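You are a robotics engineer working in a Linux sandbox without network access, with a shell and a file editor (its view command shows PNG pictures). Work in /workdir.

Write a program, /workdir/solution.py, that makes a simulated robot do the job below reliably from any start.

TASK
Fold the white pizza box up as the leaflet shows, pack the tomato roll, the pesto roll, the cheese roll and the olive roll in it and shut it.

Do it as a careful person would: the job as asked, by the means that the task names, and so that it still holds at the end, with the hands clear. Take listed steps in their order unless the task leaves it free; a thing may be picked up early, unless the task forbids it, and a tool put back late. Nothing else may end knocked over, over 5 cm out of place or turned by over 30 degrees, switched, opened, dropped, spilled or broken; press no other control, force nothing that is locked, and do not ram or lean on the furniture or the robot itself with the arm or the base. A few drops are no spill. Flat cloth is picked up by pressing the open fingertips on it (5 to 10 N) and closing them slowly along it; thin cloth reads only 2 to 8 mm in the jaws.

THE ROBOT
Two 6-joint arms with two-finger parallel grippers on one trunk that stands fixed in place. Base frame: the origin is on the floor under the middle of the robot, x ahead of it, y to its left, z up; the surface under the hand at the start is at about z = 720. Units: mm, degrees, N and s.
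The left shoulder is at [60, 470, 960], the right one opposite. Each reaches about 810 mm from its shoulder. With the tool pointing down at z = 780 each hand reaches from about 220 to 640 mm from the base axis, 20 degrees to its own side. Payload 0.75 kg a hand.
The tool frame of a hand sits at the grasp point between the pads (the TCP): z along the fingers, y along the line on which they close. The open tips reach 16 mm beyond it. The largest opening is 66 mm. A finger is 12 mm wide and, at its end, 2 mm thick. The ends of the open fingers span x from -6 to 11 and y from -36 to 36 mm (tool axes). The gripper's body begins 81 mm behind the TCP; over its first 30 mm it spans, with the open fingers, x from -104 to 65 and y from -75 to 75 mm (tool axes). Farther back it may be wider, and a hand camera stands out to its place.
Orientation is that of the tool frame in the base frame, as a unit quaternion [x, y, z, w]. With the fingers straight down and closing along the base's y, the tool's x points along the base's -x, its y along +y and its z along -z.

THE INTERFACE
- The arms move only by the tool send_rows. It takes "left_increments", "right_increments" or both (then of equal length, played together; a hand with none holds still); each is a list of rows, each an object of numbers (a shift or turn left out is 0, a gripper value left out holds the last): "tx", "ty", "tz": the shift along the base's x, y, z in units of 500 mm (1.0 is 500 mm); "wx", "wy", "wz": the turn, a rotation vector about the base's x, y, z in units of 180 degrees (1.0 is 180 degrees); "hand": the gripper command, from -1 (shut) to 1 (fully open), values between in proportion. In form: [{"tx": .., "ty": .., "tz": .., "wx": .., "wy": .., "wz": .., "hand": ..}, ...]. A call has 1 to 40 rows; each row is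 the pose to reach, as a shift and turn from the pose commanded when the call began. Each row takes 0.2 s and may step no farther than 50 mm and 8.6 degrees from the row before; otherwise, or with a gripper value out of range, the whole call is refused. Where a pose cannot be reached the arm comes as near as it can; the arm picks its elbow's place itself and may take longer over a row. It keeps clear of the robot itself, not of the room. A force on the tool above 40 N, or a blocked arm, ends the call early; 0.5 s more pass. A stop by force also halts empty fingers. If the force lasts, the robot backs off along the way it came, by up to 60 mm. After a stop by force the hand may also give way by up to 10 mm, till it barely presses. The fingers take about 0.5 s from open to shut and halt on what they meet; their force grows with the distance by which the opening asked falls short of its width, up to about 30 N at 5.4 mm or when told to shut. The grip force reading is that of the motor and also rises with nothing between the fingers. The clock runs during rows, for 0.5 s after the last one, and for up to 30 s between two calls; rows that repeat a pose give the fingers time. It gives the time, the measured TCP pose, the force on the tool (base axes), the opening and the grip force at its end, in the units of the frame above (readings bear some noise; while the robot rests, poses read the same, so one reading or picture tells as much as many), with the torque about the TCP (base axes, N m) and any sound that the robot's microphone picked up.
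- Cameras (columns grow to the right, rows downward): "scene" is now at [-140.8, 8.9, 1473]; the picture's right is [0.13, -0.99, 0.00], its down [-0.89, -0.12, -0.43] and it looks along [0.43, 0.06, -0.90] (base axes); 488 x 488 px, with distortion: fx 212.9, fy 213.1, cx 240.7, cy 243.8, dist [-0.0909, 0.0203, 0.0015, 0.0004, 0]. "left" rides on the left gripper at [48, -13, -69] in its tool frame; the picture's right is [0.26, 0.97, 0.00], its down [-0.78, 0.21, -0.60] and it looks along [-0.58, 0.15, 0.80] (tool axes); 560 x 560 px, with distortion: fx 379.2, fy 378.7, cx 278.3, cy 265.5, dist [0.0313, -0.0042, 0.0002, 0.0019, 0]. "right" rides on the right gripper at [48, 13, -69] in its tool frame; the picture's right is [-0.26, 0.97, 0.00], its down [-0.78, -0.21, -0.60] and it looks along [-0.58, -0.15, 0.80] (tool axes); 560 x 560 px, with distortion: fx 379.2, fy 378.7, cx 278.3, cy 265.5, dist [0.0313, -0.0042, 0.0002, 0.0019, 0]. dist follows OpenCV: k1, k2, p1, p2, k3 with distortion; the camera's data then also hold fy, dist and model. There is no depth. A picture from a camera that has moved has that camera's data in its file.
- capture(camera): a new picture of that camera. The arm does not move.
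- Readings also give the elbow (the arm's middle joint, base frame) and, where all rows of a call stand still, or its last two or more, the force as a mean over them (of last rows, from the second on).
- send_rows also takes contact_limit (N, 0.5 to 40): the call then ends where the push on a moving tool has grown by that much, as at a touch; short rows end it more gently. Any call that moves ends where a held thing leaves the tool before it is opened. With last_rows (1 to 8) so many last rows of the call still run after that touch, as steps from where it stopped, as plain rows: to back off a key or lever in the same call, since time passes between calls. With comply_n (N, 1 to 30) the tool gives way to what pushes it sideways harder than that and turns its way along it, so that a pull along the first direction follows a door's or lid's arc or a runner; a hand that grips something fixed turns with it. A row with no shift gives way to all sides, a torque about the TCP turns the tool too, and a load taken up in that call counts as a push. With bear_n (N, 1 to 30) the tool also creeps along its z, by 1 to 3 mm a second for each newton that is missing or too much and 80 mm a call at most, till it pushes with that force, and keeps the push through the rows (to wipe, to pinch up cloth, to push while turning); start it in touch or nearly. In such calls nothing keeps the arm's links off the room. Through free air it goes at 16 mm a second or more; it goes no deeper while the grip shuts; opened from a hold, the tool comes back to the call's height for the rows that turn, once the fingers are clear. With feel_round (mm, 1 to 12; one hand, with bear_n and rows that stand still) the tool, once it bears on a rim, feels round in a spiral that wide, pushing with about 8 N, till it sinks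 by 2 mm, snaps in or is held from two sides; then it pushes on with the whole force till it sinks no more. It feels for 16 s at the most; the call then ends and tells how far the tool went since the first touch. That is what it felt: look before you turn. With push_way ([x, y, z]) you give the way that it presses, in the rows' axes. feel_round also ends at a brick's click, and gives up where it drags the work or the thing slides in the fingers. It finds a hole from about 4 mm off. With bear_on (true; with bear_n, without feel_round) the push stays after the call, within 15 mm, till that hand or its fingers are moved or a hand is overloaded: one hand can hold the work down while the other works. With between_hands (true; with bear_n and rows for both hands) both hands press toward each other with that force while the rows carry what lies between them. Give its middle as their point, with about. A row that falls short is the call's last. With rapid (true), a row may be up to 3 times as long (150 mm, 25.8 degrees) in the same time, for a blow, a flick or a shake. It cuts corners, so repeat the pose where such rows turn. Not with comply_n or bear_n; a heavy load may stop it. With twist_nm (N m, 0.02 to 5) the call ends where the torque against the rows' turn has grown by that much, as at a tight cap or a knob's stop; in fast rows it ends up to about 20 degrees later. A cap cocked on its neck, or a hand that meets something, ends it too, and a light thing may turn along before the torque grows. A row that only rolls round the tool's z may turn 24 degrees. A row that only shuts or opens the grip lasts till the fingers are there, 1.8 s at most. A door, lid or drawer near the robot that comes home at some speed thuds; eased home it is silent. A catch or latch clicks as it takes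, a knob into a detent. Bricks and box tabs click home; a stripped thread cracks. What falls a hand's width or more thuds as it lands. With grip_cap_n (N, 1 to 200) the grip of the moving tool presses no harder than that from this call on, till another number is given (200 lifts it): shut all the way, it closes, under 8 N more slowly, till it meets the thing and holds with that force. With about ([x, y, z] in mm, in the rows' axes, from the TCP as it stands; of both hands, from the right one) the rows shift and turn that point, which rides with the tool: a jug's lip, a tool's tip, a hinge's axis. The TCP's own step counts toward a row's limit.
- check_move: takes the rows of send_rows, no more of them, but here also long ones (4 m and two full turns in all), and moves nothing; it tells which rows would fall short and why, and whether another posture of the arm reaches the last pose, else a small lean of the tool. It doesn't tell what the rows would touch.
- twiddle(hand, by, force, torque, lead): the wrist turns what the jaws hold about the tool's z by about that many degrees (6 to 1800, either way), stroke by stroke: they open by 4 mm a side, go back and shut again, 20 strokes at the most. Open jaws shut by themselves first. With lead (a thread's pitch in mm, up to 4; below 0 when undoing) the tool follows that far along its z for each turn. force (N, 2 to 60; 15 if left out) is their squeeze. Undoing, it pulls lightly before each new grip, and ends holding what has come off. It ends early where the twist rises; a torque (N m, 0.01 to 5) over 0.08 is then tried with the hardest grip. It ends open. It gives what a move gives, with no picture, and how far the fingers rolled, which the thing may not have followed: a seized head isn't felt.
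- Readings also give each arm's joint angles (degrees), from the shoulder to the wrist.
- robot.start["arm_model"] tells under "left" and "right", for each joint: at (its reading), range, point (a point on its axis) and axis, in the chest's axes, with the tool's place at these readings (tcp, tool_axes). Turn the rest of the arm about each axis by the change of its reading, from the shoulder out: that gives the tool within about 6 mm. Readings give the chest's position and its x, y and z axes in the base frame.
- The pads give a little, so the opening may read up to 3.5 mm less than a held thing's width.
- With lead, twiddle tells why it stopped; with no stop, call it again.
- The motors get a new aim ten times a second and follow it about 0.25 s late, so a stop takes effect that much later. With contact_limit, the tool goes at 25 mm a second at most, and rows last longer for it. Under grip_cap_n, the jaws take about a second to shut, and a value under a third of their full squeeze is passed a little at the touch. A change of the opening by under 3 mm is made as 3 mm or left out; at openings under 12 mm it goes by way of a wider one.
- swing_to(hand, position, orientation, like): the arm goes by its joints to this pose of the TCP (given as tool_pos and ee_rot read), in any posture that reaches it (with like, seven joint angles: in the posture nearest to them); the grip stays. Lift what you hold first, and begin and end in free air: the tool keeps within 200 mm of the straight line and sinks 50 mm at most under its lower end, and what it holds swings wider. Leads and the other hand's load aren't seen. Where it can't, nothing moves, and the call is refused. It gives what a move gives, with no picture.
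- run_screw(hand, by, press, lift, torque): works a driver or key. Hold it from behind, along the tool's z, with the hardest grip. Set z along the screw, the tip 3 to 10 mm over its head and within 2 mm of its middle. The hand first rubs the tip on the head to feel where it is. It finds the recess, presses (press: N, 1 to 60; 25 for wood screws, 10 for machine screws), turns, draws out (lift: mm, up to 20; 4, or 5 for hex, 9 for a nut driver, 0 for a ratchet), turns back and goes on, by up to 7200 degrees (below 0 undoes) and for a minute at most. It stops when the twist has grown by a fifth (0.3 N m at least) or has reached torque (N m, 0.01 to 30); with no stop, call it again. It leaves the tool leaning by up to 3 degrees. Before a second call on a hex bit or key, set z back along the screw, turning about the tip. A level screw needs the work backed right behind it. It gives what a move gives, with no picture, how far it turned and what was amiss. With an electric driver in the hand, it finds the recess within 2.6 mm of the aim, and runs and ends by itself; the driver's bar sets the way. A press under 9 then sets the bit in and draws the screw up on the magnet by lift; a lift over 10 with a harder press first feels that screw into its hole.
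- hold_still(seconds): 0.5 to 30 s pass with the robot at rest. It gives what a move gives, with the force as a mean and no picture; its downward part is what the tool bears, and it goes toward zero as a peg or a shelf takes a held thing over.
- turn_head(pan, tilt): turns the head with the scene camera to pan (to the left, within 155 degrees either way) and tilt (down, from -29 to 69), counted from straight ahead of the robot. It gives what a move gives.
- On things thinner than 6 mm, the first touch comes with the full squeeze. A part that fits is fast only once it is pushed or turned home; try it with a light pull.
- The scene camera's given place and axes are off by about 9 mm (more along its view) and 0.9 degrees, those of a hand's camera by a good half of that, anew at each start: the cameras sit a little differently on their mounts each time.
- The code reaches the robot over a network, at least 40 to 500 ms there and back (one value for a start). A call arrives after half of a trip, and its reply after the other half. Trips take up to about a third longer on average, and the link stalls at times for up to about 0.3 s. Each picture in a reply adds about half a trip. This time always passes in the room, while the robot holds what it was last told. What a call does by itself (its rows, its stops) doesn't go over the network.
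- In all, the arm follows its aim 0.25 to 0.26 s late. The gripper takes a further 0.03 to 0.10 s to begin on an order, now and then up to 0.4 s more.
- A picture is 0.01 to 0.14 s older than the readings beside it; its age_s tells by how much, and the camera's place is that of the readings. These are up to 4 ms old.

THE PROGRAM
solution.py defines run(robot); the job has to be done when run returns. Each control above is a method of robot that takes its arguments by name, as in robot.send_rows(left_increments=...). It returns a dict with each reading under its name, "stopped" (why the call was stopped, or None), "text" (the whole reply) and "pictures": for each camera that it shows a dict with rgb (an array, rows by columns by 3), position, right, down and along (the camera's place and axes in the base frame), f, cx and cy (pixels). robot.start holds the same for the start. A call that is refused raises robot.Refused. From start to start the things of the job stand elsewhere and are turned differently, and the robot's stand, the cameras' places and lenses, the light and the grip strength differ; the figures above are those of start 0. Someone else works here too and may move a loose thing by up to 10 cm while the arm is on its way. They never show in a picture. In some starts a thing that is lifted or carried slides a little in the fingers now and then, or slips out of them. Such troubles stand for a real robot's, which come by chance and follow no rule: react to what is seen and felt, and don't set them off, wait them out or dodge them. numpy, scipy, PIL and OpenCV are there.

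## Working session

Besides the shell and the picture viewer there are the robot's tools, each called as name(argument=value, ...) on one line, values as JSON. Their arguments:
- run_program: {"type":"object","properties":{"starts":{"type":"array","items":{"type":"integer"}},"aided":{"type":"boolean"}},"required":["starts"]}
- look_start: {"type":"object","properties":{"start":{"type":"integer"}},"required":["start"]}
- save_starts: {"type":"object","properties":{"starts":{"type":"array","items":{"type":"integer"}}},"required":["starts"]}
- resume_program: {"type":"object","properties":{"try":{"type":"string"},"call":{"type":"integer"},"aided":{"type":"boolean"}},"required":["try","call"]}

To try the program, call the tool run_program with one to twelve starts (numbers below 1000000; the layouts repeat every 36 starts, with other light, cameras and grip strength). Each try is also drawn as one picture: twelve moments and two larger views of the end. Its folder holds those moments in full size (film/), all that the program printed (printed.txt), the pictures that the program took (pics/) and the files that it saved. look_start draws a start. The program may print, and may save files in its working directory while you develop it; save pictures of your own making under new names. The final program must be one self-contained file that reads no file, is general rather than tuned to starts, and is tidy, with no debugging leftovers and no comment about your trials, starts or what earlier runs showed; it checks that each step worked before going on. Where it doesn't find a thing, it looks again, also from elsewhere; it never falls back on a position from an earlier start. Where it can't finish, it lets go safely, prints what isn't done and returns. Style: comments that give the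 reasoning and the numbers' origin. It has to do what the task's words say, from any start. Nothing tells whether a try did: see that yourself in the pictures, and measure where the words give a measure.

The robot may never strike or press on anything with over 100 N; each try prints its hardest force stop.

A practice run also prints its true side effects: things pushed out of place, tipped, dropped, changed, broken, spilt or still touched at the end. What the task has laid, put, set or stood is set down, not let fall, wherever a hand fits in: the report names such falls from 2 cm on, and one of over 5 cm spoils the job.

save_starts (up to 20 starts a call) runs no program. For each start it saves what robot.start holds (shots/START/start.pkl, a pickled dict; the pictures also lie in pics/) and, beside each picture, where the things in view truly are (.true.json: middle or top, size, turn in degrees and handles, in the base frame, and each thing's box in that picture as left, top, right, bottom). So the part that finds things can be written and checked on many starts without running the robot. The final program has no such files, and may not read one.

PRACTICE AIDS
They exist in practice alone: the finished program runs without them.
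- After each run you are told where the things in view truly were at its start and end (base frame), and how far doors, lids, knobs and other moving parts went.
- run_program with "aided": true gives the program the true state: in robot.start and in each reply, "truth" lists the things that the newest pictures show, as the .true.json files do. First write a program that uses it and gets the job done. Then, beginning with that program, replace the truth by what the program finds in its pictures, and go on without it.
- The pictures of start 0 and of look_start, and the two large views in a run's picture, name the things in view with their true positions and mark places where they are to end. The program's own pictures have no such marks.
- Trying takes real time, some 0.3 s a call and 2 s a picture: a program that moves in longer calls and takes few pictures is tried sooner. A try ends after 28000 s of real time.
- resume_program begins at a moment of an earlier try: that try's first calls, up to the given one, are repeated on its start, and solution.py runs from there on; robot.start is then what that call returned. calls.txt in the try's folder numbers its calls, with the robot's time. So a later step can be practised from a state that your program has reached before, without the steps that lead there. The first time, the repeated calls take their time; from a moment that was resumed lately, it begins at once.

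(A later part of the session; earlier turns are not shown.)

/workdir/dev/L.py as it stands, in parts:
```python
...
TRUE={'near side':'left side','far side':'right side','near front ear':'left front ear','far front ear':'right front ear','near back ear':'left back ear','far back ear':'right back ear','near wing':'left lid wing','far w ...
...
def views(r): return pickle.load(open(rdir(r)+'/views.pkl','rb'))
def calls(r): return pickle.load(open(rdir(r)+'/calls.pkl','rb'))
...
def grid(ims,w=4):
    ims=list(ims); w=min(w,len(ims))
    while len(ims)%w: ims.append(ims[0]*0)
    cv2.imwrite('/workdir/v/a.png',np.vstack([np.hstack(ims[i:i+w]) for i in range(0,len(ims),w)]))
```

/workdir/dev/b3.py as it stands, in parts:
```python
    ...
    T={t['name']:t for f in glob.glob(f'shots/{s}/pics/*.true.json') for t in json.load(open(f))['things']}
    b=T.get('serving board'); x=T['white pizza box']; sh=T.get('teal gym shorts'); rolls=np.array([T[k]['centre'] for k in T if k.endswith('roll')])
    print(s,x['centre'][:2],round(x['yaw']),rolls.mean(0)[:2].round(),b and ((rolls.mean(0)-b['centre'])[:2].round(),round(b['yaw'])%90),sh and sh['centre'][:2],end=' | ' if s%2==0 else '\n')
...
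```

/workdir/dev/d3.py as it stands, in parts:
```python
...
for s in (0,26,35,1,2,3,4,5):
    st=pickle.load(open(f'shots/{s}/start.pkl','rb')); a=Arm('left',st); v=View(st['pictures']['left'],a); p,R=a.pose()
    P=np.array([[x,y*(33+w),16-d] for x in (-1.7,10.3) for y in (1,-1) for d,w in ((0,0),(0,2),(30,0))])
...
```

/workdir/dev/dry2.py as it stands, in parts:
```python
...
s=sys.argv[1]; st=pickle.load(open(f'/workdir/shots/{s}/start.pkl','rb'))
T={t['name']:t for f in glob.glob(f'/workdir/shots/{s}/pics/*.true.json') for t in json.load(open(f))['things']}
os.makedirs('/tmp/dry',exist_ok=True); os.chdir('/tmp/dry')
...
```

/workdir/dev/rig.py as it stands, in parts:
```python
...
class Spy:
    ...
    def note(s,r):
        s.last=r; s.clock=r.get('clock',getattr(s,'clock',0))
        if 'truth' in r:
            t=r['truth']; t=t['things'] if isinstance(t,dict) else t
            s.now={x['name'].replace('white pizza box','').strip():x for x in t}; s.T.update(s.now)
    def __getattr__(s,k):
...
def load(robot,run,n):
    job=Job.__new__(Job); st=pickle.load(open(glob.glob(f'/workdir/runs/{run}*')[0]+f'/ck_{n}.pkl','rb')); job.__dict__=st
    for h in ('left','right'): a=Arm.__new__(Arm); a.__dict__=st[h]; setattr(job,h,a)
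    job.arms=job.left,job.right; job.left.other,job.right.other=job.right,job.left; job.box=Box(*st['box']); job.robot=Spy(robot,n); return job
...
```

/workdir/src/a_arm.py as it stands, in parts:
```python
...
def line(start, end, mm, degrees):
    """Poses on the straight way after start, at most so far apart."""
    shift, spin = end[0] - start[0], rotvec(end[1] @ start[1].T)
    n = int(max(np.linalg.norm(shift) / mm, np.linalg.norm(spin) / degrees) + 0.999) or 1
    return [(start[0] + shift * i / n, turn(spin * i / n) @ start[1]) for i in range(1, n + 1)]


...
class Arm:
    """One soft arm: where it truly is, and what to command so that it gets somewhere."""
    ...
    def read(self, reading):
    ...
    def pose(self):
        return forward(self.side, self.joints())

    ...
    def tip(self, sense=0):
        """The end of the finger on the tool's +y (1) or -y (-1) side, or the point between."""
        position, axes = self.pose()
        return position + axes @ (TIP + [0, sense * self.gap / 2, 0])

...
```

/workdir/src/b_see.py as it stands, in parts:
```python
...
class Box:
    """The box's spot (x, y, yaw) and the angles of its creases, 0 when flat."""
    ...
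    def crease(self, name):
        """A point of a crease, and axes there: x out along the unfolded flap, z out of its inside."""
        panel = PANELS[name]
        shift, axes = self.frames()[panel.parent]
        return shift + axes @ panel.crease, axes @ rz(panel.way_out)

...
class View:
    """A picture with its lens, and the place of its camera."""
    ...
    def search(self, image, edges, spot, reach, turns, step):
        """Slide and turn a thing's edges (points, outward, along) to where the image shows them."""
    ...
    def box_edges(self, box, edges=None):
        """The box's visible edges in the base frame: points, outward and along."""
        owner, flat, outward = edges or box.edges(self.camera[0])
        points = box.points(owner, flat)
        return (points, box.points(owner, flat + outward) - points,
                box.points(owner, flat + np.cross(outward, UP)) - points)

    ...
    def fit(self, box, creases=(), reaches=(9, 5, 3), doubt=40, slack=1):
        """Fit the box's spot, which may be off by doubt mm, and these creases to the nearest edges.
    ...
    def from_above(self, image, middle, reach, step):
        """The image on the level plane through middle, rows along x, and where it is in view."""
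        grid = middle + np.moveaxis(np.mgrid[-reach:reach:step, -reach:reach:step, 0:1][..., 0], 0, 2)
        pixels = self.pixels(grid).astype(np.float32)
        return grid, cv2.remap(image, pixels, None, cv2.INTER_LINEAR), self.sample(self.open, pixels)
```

View /workdir/v/a.png

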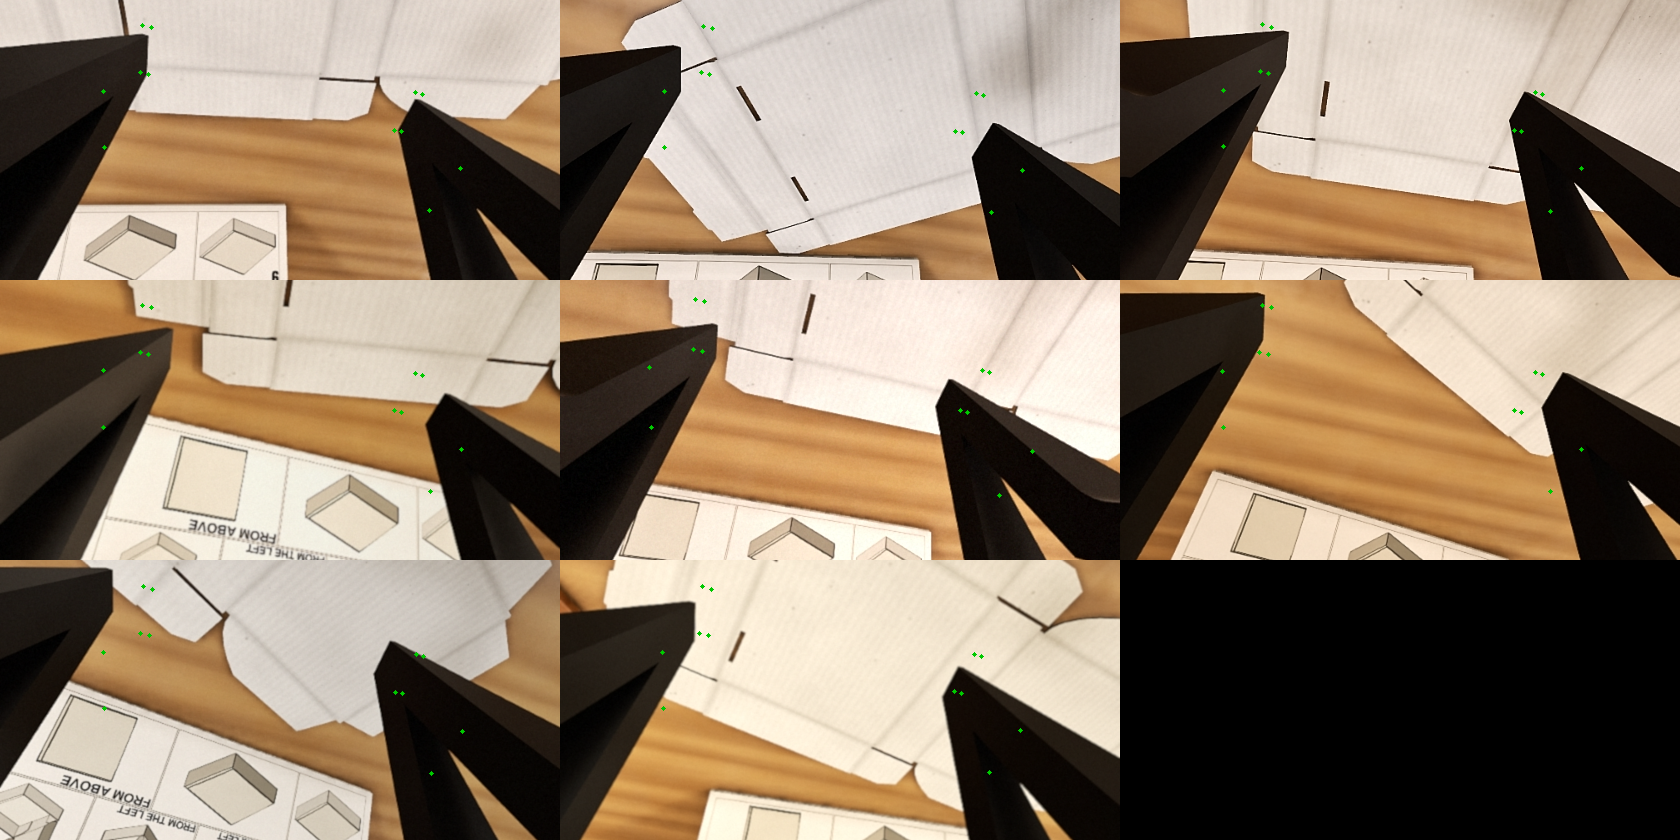

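```bash
cd /workdir && cat > dev/tr2.py <<'E'
exec(open('/workdir/dev/L.py').read())
run,name,a,b=sys.argv[1],sys.argv[2],int(sys.argv[3]),int(sys.argv[4]); side=sys.argv[5] if len(sys.argv)>5 else 'left'
V=views(run)
for n,k,f,stack,r,T in calls(run):
    if a<=n<=b and k!='capture':
        d=[d for d in V if d['n']<=n+3][-1]; e=[d for d in V if d['side']==side and d['n']<=n+3][-1]['errors']
        arm=Arm.__new__(Arm); arm.side=side; arm.errors=e; arm.read(r); O,E=Box(d['spot'],d['angles']).crease(name)
        tips=sorted([((arm.tip(s)-O)@E+[0,0,1.5]).round(1).tolist() for s in (1,-1)]); R=E.T@arm.pose()[1]
        print(n,[x for x in stack if x not in('send','play','go')][-1],f"g{arm.gap:.1f} S{r[side+'_grasp_force']:.0f}",tips[0][::2],tips[1][::2],f"t{np.degrees(np.arctan2(R[0,2],-R[2,2])):.1f} s{np.degrees(np.arcsin(R[1,2])):.1f}",(np.array(r[side+'_contact_force'])@E).round(),T.get(TRUE.get(name,name),['?'])[0],T.get('',[0,'??'])[1][:2])
E
python3 dev/tr2.py 061:0 'far side' 75 103; python3 dev/tr2.py 061:0 'near side' 135 163
```

```text
76 touch_down g66.1 S0 [-1.4, 27.4] [64.7, 27.5] t0.1 s0.2 [ 4. -2.  5.] 0.1 [396.0, 262.0]
77 touch_down g66.1 S0 [-5.2, 10.6] [60.9, 10.7] t0.1 s0.2 [ 4. -2.  5.] 0.1 [396.0, 262.0]
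78 touch_down g66.1 S0 [-5.8, 3.1] [60.3, 3.3] t0.2 s0.1 [ 5. -4.  5.] 0.1 [396.0, 262.0]
79 touch_down g65.5 S0 [-6.2, 2.3] [59.3, 2.3] t-0.0 s0.1 [ 2. -1. 15.] 0.1 [396.0, 262.0]
80 nip g65.5 S0 [-6.3, 5.9] [58.9, -0.7] t-5.7 s0.2 [-17.   8.  14.] 0.1 [396.0, 263.0]
81 nip g65.8 S0 [-6.3, 2.2] [59.5, -0.5] t-2.3 s0.1 [17. -7. 18.] 0.1 [396.0, 263.0]
82 nip g56.8 S9 [-6.4, 2.3] [50.3, 0.1] t-2.2 s0.2 [15. -6. 14.] 0.1 [396.0, 263.0]
83 nip g55.4 S8 [-7.3, 3.0] [45.0, 21.3] t19.3 s0.6 [18. -8. 16.] 24.3 [394.0, 263.0]
84 nip g46.4 S0 [-7.6, 3.3] [27.6, 33.6] t40.7 s-0.2 [ 5.  1. 16.] 6.9 [395.0, 262.0]
85 wait g46.1 S0 [-7.5, 3.4] [27.3, 33.6] t40.9 s-0.3 [ 5.  0. 16.] 6.9 [395.0, 262.0]
86 nip g58.3 S0 [-4.5, 5.5] [38.7, 44.7] t42.2 s-0.1 [ 3. -5. -8.] 6.9 [395.0, 262.0]
87 nip g58.3 S0 [-6.9, 71.1] [36.6, 109.9] t41.8 s0.2 [ 3. -2. -8.] 6.9 [395.0, 262.0]
88 travel g66.1 S0 [-149.8, 193.1] [-121.4, 193.3] t-4.5 s2.3 [ -1.   0. -10.] 6.9 [395.0, 262.0]
90 travel g66.1 S0 [-2.3, 72.9] [63.8, 73.0] t0.1 s0.1 [-18.   8.   3.] 6.9 [395.0, 262.0]
92 touch_down g66.1 S0 [-2.3, 27.1] [63.8, 27.0] t-0.1 s0.2 [ 4. -3.  4.] 6.9 [395.0, 262.0]
93 touch_down g66.1 S0 [-5.4, 10.3] [60.7, 10.2] t-0.1 s0.2 [ 4. -2.  4.] 6.9 [395.0, 262.0]
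94 touch_down g66.1 S0 [-7.4, 3.2] [58.7, 3.1] t-0.1 s0.1 [ 4. -3.  5.] 6.9 [395.0, 262.0]
95 touch_down g65.8 S0 [-7.9, 2.2] [57.9, 2.2] t0.0 s0.0 [18. -9. 17.] 6.9 [395.0, 262.0]
96 nip g65.5 S0 [-7.8, 6.2] [57.3, -0.6] t-5.9 s0.3 [-18.   8.  16.] 6.9 [395.0, 262.0]
97 nip g65.8 S0 [-7.9, 2.3] [57.8, -0.2] t-2.1 s0.1 [17. -7. 17.] 6.9 [395.0, 262.0]
98 nip g57.4 S8 [-8.5, 2.1] [48.9, -0.0] t-2.1 s0.2 [17. -5. 15.] 6.9 [394.0, 262.0]
99 nip g55.4 S9 [-9.5, 2.9] [42.7, 21.3] t19.4 s0.5 [18. -8. 15.] 31.6 [393.0, 262.0]
100 nip g48.4 S3 [-7.7, 3.7] [28.8, 35.4] t41.0 s-0.4 [12. -1. 14.] 48.9 [388.0, 263.0]
101 wait g48.4 S3 [-8.1, 3.6] [28.4, 35.3] t41.0 s-0.5 [11. -2. 13.] 48.9 [388.0, 263.0]
102 nip g60.9 S0 [-7.0, 4.7] [38.0, 45.7] t42.3 s-0.3 [-2.  2. -6.] 23.2 [388.0, 262.0]
103 nip g60.9 S0 [-10.1, 70.9] [35.5, 111.3] t41.6 s0.2 [ 1.  0. -8.] 23.2 [388.0, 262.0]
136 touch_down g65.8 S0 [-15.7, 27.3] [50.1, 27.5] t0.2 s-0.3 [-2.  3.  5.] 0.0 [440.0, 222.0]
137 touch_down g65.8 S0 [-10.0, 9.8] [55.8, 10.0] t0.2 s-0.2 [-2.  4.  6.] 0.0 [440.0, 222.0]
138 touch_down g65.8 S0 [-7.8, 2.5] [58.0, 2.4] t-0.1 s-0.1 [-3.  2.  8.] 0.0 [440.0, 222.0]
139 touch_down g65.8 S0 [-8.1, 2.4] [57.7, 1.9] t-0.4 s0.0 [-1.  1. 18.] 0.0 [440.0, 222.0]
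140 nip g66.1 S0 [-8.0, 2.2] [57.7, -4.4] t-5.8 s-0.1 [-12.   8.   9.] 0.0 [440.0, 222.0]
141 nip g66.1 S0 [-7.8, 2.5] [58.1, -2.5] t-4.3 s0.3 [ 8. -6. 15.] 0.0 [440.0, 222.0]
142 nip g62.9 S8 [-7.6, 2.4] [55.2, -1.9] t-3.9 s-0.1 [13. -6. 21.] 0.0 [439.0, 222.0]
143 nip g52.2 S0 [-7.0, 2.8] [42.5, 19.4] t18.6 s0.4 [13. -8. 17.] 0.0 [439.0, 222.0]
144 nip g51.3 S0 [-7.4, 3.4] [31.8, 36.5] t40.2 s0.2 [18. -7. 19.] 0.0 [439.0, 222.0]
145 wait g51.0 S0 [-7.4, 3.4] [31.4, 36.4] t40.4 s0.2 [17. -8. 21.] 0.0 [439.0, 222.0]
146 nip g63.2 S0 [-8.5, 3.8] [38.6, 45.9] t41.9 s0.2 [-15.   9.  -8.] 0.0 [441.0, 222.0]
147 nip g63.2 S0 [-5.8, 72.3] [40.9, 114.9] t42.4 s-0.0 [-6.  3. -6.] 0.0 [441.0, 222.0]
148 travel g66.1 S0 [103.6, 191.9] [146.3, 192.2] t3.8 s-2.9 [-11.   9.   0.] 0.0 [441.0, 222.0]
150 travel g66.1 S0 [-16.3, 70.9] [49.8, 70.7] t-0.2 s-0.0 [ 9. -8.  5.] 0.0 [441.0, 222.0]
152 touch_down g66.1 S0 [-18.0, 27.9] [48.1, 27.9] t0.1 s-0.1 [-2.  3.  6.] 0.0 [441.0, 222.0]
153 touch_down g66.1 S0 [-12.0, 10.4] [54.1, 10.6] t0.1 s0.1 [-3.  3.  7.] 0.0 [441.0, 222.0]
154 touch_down g65.8 S0 [-8.6, 2.6] [57.2, 2.3] t-0.2 s0.0 [-4.  2.  8.] 0.0 [441.0, 222.0]
155 touch_down g66.1 S0 [-8.8, 2.5] [57.3, 2.2] t-0.2 s0.0 [ 0.  0. 17.] 0.0 [441.0, 222.0]
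156 nip g66.1 S0 [-8.7, 2.4] [57.0, -4.1] t-5.6 s-0.2 [-10.   7.   8.] 0.0 [441.0, 222.0]
157 nip g66.1 S0 [-8.7, 2.5] [57.3, -2.1] t-3.9 s-0.1 [ 8. -8. 16.] 0.0 [441.0, 222.0]
158 nip g64.4 S9 [-8.2, 2.3] [56.1, -1.9] t-3.8 s-0.1 [17. -9. 18.] 0.0 [440.0, 222.0]
159 nip g56.5 S0 [-8.0, 2.9] [45.5, 21.0] t18.7 s0.2 [13. -9. 17.] 0.0 [440.0, 222.0]
160 nip g55.1 S0 [-8.6, 3.4] [33.4, 39.0] t40.2 s0.1 [ 20. -10.  23.] 0.0 [440.0, 222.0]
161 wait g55.4 S0 [-8.8, 3.4] [33.5, 39.2] t40.3 s0.2 [18. -9. 22.] 0.0 [440.0, 222.0]
162 nip g65.8 S0 [-8.7, 4.0] [40.3, 48.0] t41.9 s0.5 [-16.   9.  -9.] 0.0 [442.0, 220.0]
163 nip g65.8 S0 [-6.8, 72.7] [42.1, 116.8] t42.0 s0.1 [-4.  2. -8.] 0.0 [442.0, 220.0]
```

```bash
cd /workdir && cat > dev/d4.py <<'E'
exec(open('/workdir/dev/L.py').read())
import json
ims=[];out=[]
for s in range(36):
    st=pickle.load(open(f'shots/{s}/start.pkl','rb')); T={t['name']:t for f in glob.glob(f'shots/{s}/pics/*.true.json') for t in json.load(open(f))['things']}
    v=View(st['pictures']['scene']); t=T['white pizza box']; box=Box([*t['centre'][:2],t['yaw']])
    b=v.fit(Box(v.search(v.white,v.box_edges(box),box.spot,44,range(-4,5,2),6)[1]),reaches=(3,2))[0]; off=b.spot-box.spot
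    g,rgb,ok=v.from_above(v.rgb,np.array([420+off[0],200,720]),400,4)
    L=np.log(rgb+10); step=np.median(abs(L[3:]-L[:-3]).max(2),1); xs=g[:-3,0,0]+6-off[0]
    m=(xs<400)&(xs>180); e=xs[m][step[m]>.3].max() if (step[m]>.3).any() else 0
    out.append((e,s,t['centre'][0],round(off[0]),round(step[m&(xs>e+20)].max(),2),T.get('teal gym shorts',{}).get('centre',[0])[0]))
    im=np.ascontiguousarray(rgb[::-1,::-1,::-1]).astype(np.uint8)[:160]
    for x,c in ((e,(0,0,255)),(600,(255,0,0)),(700,(255,0,0))): k=int(199-(x-20)/4); cv2.line(im,(0,k),(199,k),c)
    cv2.putText(im,str(s),(5,14),0,.5,(0,255,255),1); ims.append(im)
order=np.argsort([o[0] for o in out]); grid([ims[i] for i in order],9)
for i in order: print([round(float(x),2) for x in out[i]],end=' ')
E
python3 dev/d4.py
```

```text
Traceback (most recent call last):
  File "/workdir/dev/d4.py", line 11, in <module>
    out.append((e,s,t['centre'][0],round(off[0]),round(step[m&(xs>e+20)].max(),2),T.get('teal gym shorts',{}).get('centre',[0])[0]))
                                                       ~~~~~~~~~~~~~~~~~~~~~^^
ValueError: zero-size array to reduction operation maximum which has no identity
```

View /workdir/v/a.png

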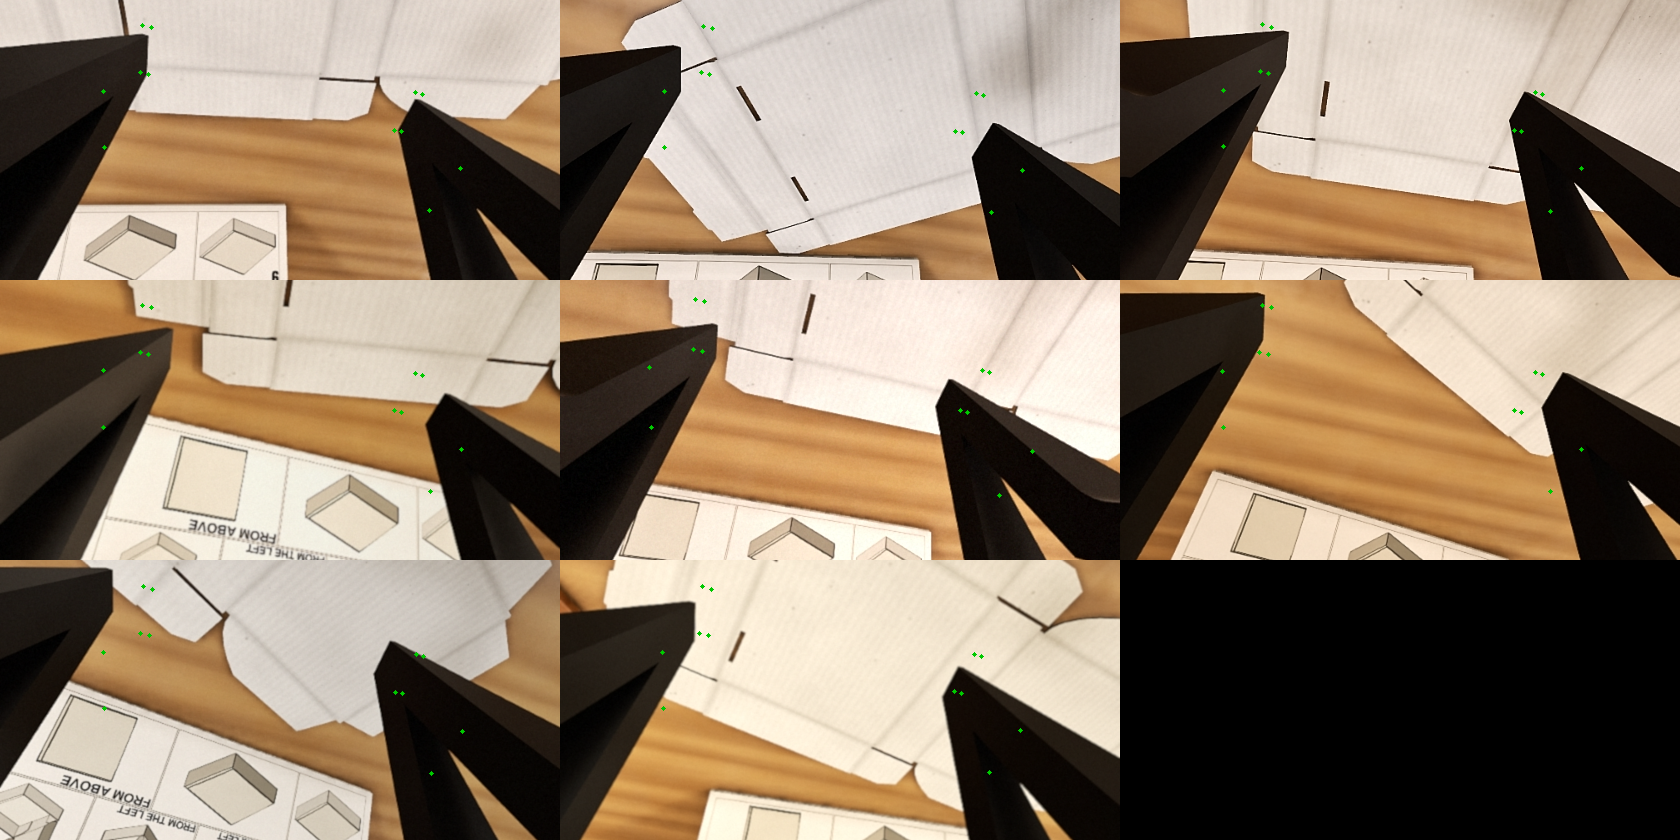

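```bash
cd /workdir && sed -i 's/L=np.log(rgb+10); step=np.median(abs(L\[3:\]-L\[:-3\]).max(2),1)/L=np.log(rgb[...,0]+10); step=np.median(L[3:]-L[:-3],1)/' dev/d4.py && python3 dev/d4.py
```

```text
[234.0, 3.0, 356.0, -16.0, 0.02, 659.0] [234.0, 7.0, 449.0, -9.0, 0.04, 0.0] [234.0, 9.0, 447.0, 4.0, 0.04, 709.0] [234.0, 16.0, 413.0, 12.0, 0.01, 0.0] [234.0, 22.0, 455.0, 5.0, 0.02, 0.0] [238.0, 23.0, 414.0, -23.0, 0.01, 0.0] [238.0, 12.0, 446.0, 1.0, 0.04, 0.0] [238.0, 6.0, 422.0, -17.0, 0.0, 0.0] [238.0, 30.0, 443.0, 7.0, 0.02, 0.0] [238.0, 35.0, 417.0, 10.0, 0.05, 0.0] [242.0, 11.0, 351.0, 4.0, 0.0, 0.0] [242.0, 10.0, 367.0, 6.0, 0.0, 0.0] [242.0, 15.0, 415.0, -2.0, 0.03, 0.0] [242.0, 2.0, 366.0, 18.0, 0.01, 659.0] [242.0, 4.0, 400.0, 2.0, 0.01, 0.0] [242.0, 25.0, 400.0, 5.0, 0.01, 0.0] [242.0, 28.0, 397.0, 5.0, 0.01, 0.0] [242.0, 27.0, 410.0, 3.0, 0.0, 0.0] [242.0, 24.0, 424.0, -22.0, 0.02, 709.0] [242.0, 18.0, 471.0, 13.0, 0.02, 0.0] [242.0, 32.0, 468.0, 1.0, 0.02, 0.0] [242.0, 1.0, 388.0, -6.0, 0.0, 0.0] [246.0, 8.0, 421.0, 11.0, 0.0, 0.0] [246.0, 17.0, 451.0, -7.0, 0.06, 0.0] [246.0, 13.0, 471.0, 9.0, 0.04, 0.0] [250.0, 31.0, 459.0, 5.0, 0.0, 0.0] [286.0, 29.0, 485.0, -6.0, 0.04, 0.0] [286.0, 33.0, 450.0, 10.0, 0.01, 0.0] [290.0, 0.0, 465.0, -5.0, 0.05, 0.0] [298.0, 20.0, 503.0, 0.0, 0.02, 0.0] [298.0, 14.0, 457.0, 12.0, 0.04, 0.0] [298.0, 5.0, 475.0, -1.0, 0.02, 0.0] [302.0, 26.0, 510.0, 8.0, 0.03, 0.0] [338.0, 21.0, 533.0, 8.0, 0.04, 0.0] [342.0, 19.0, 538.0, -5.0, 0.04, 0.0] [342.0, 34.0, 529.0, -3.0, 0.02, 0.0] 
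```

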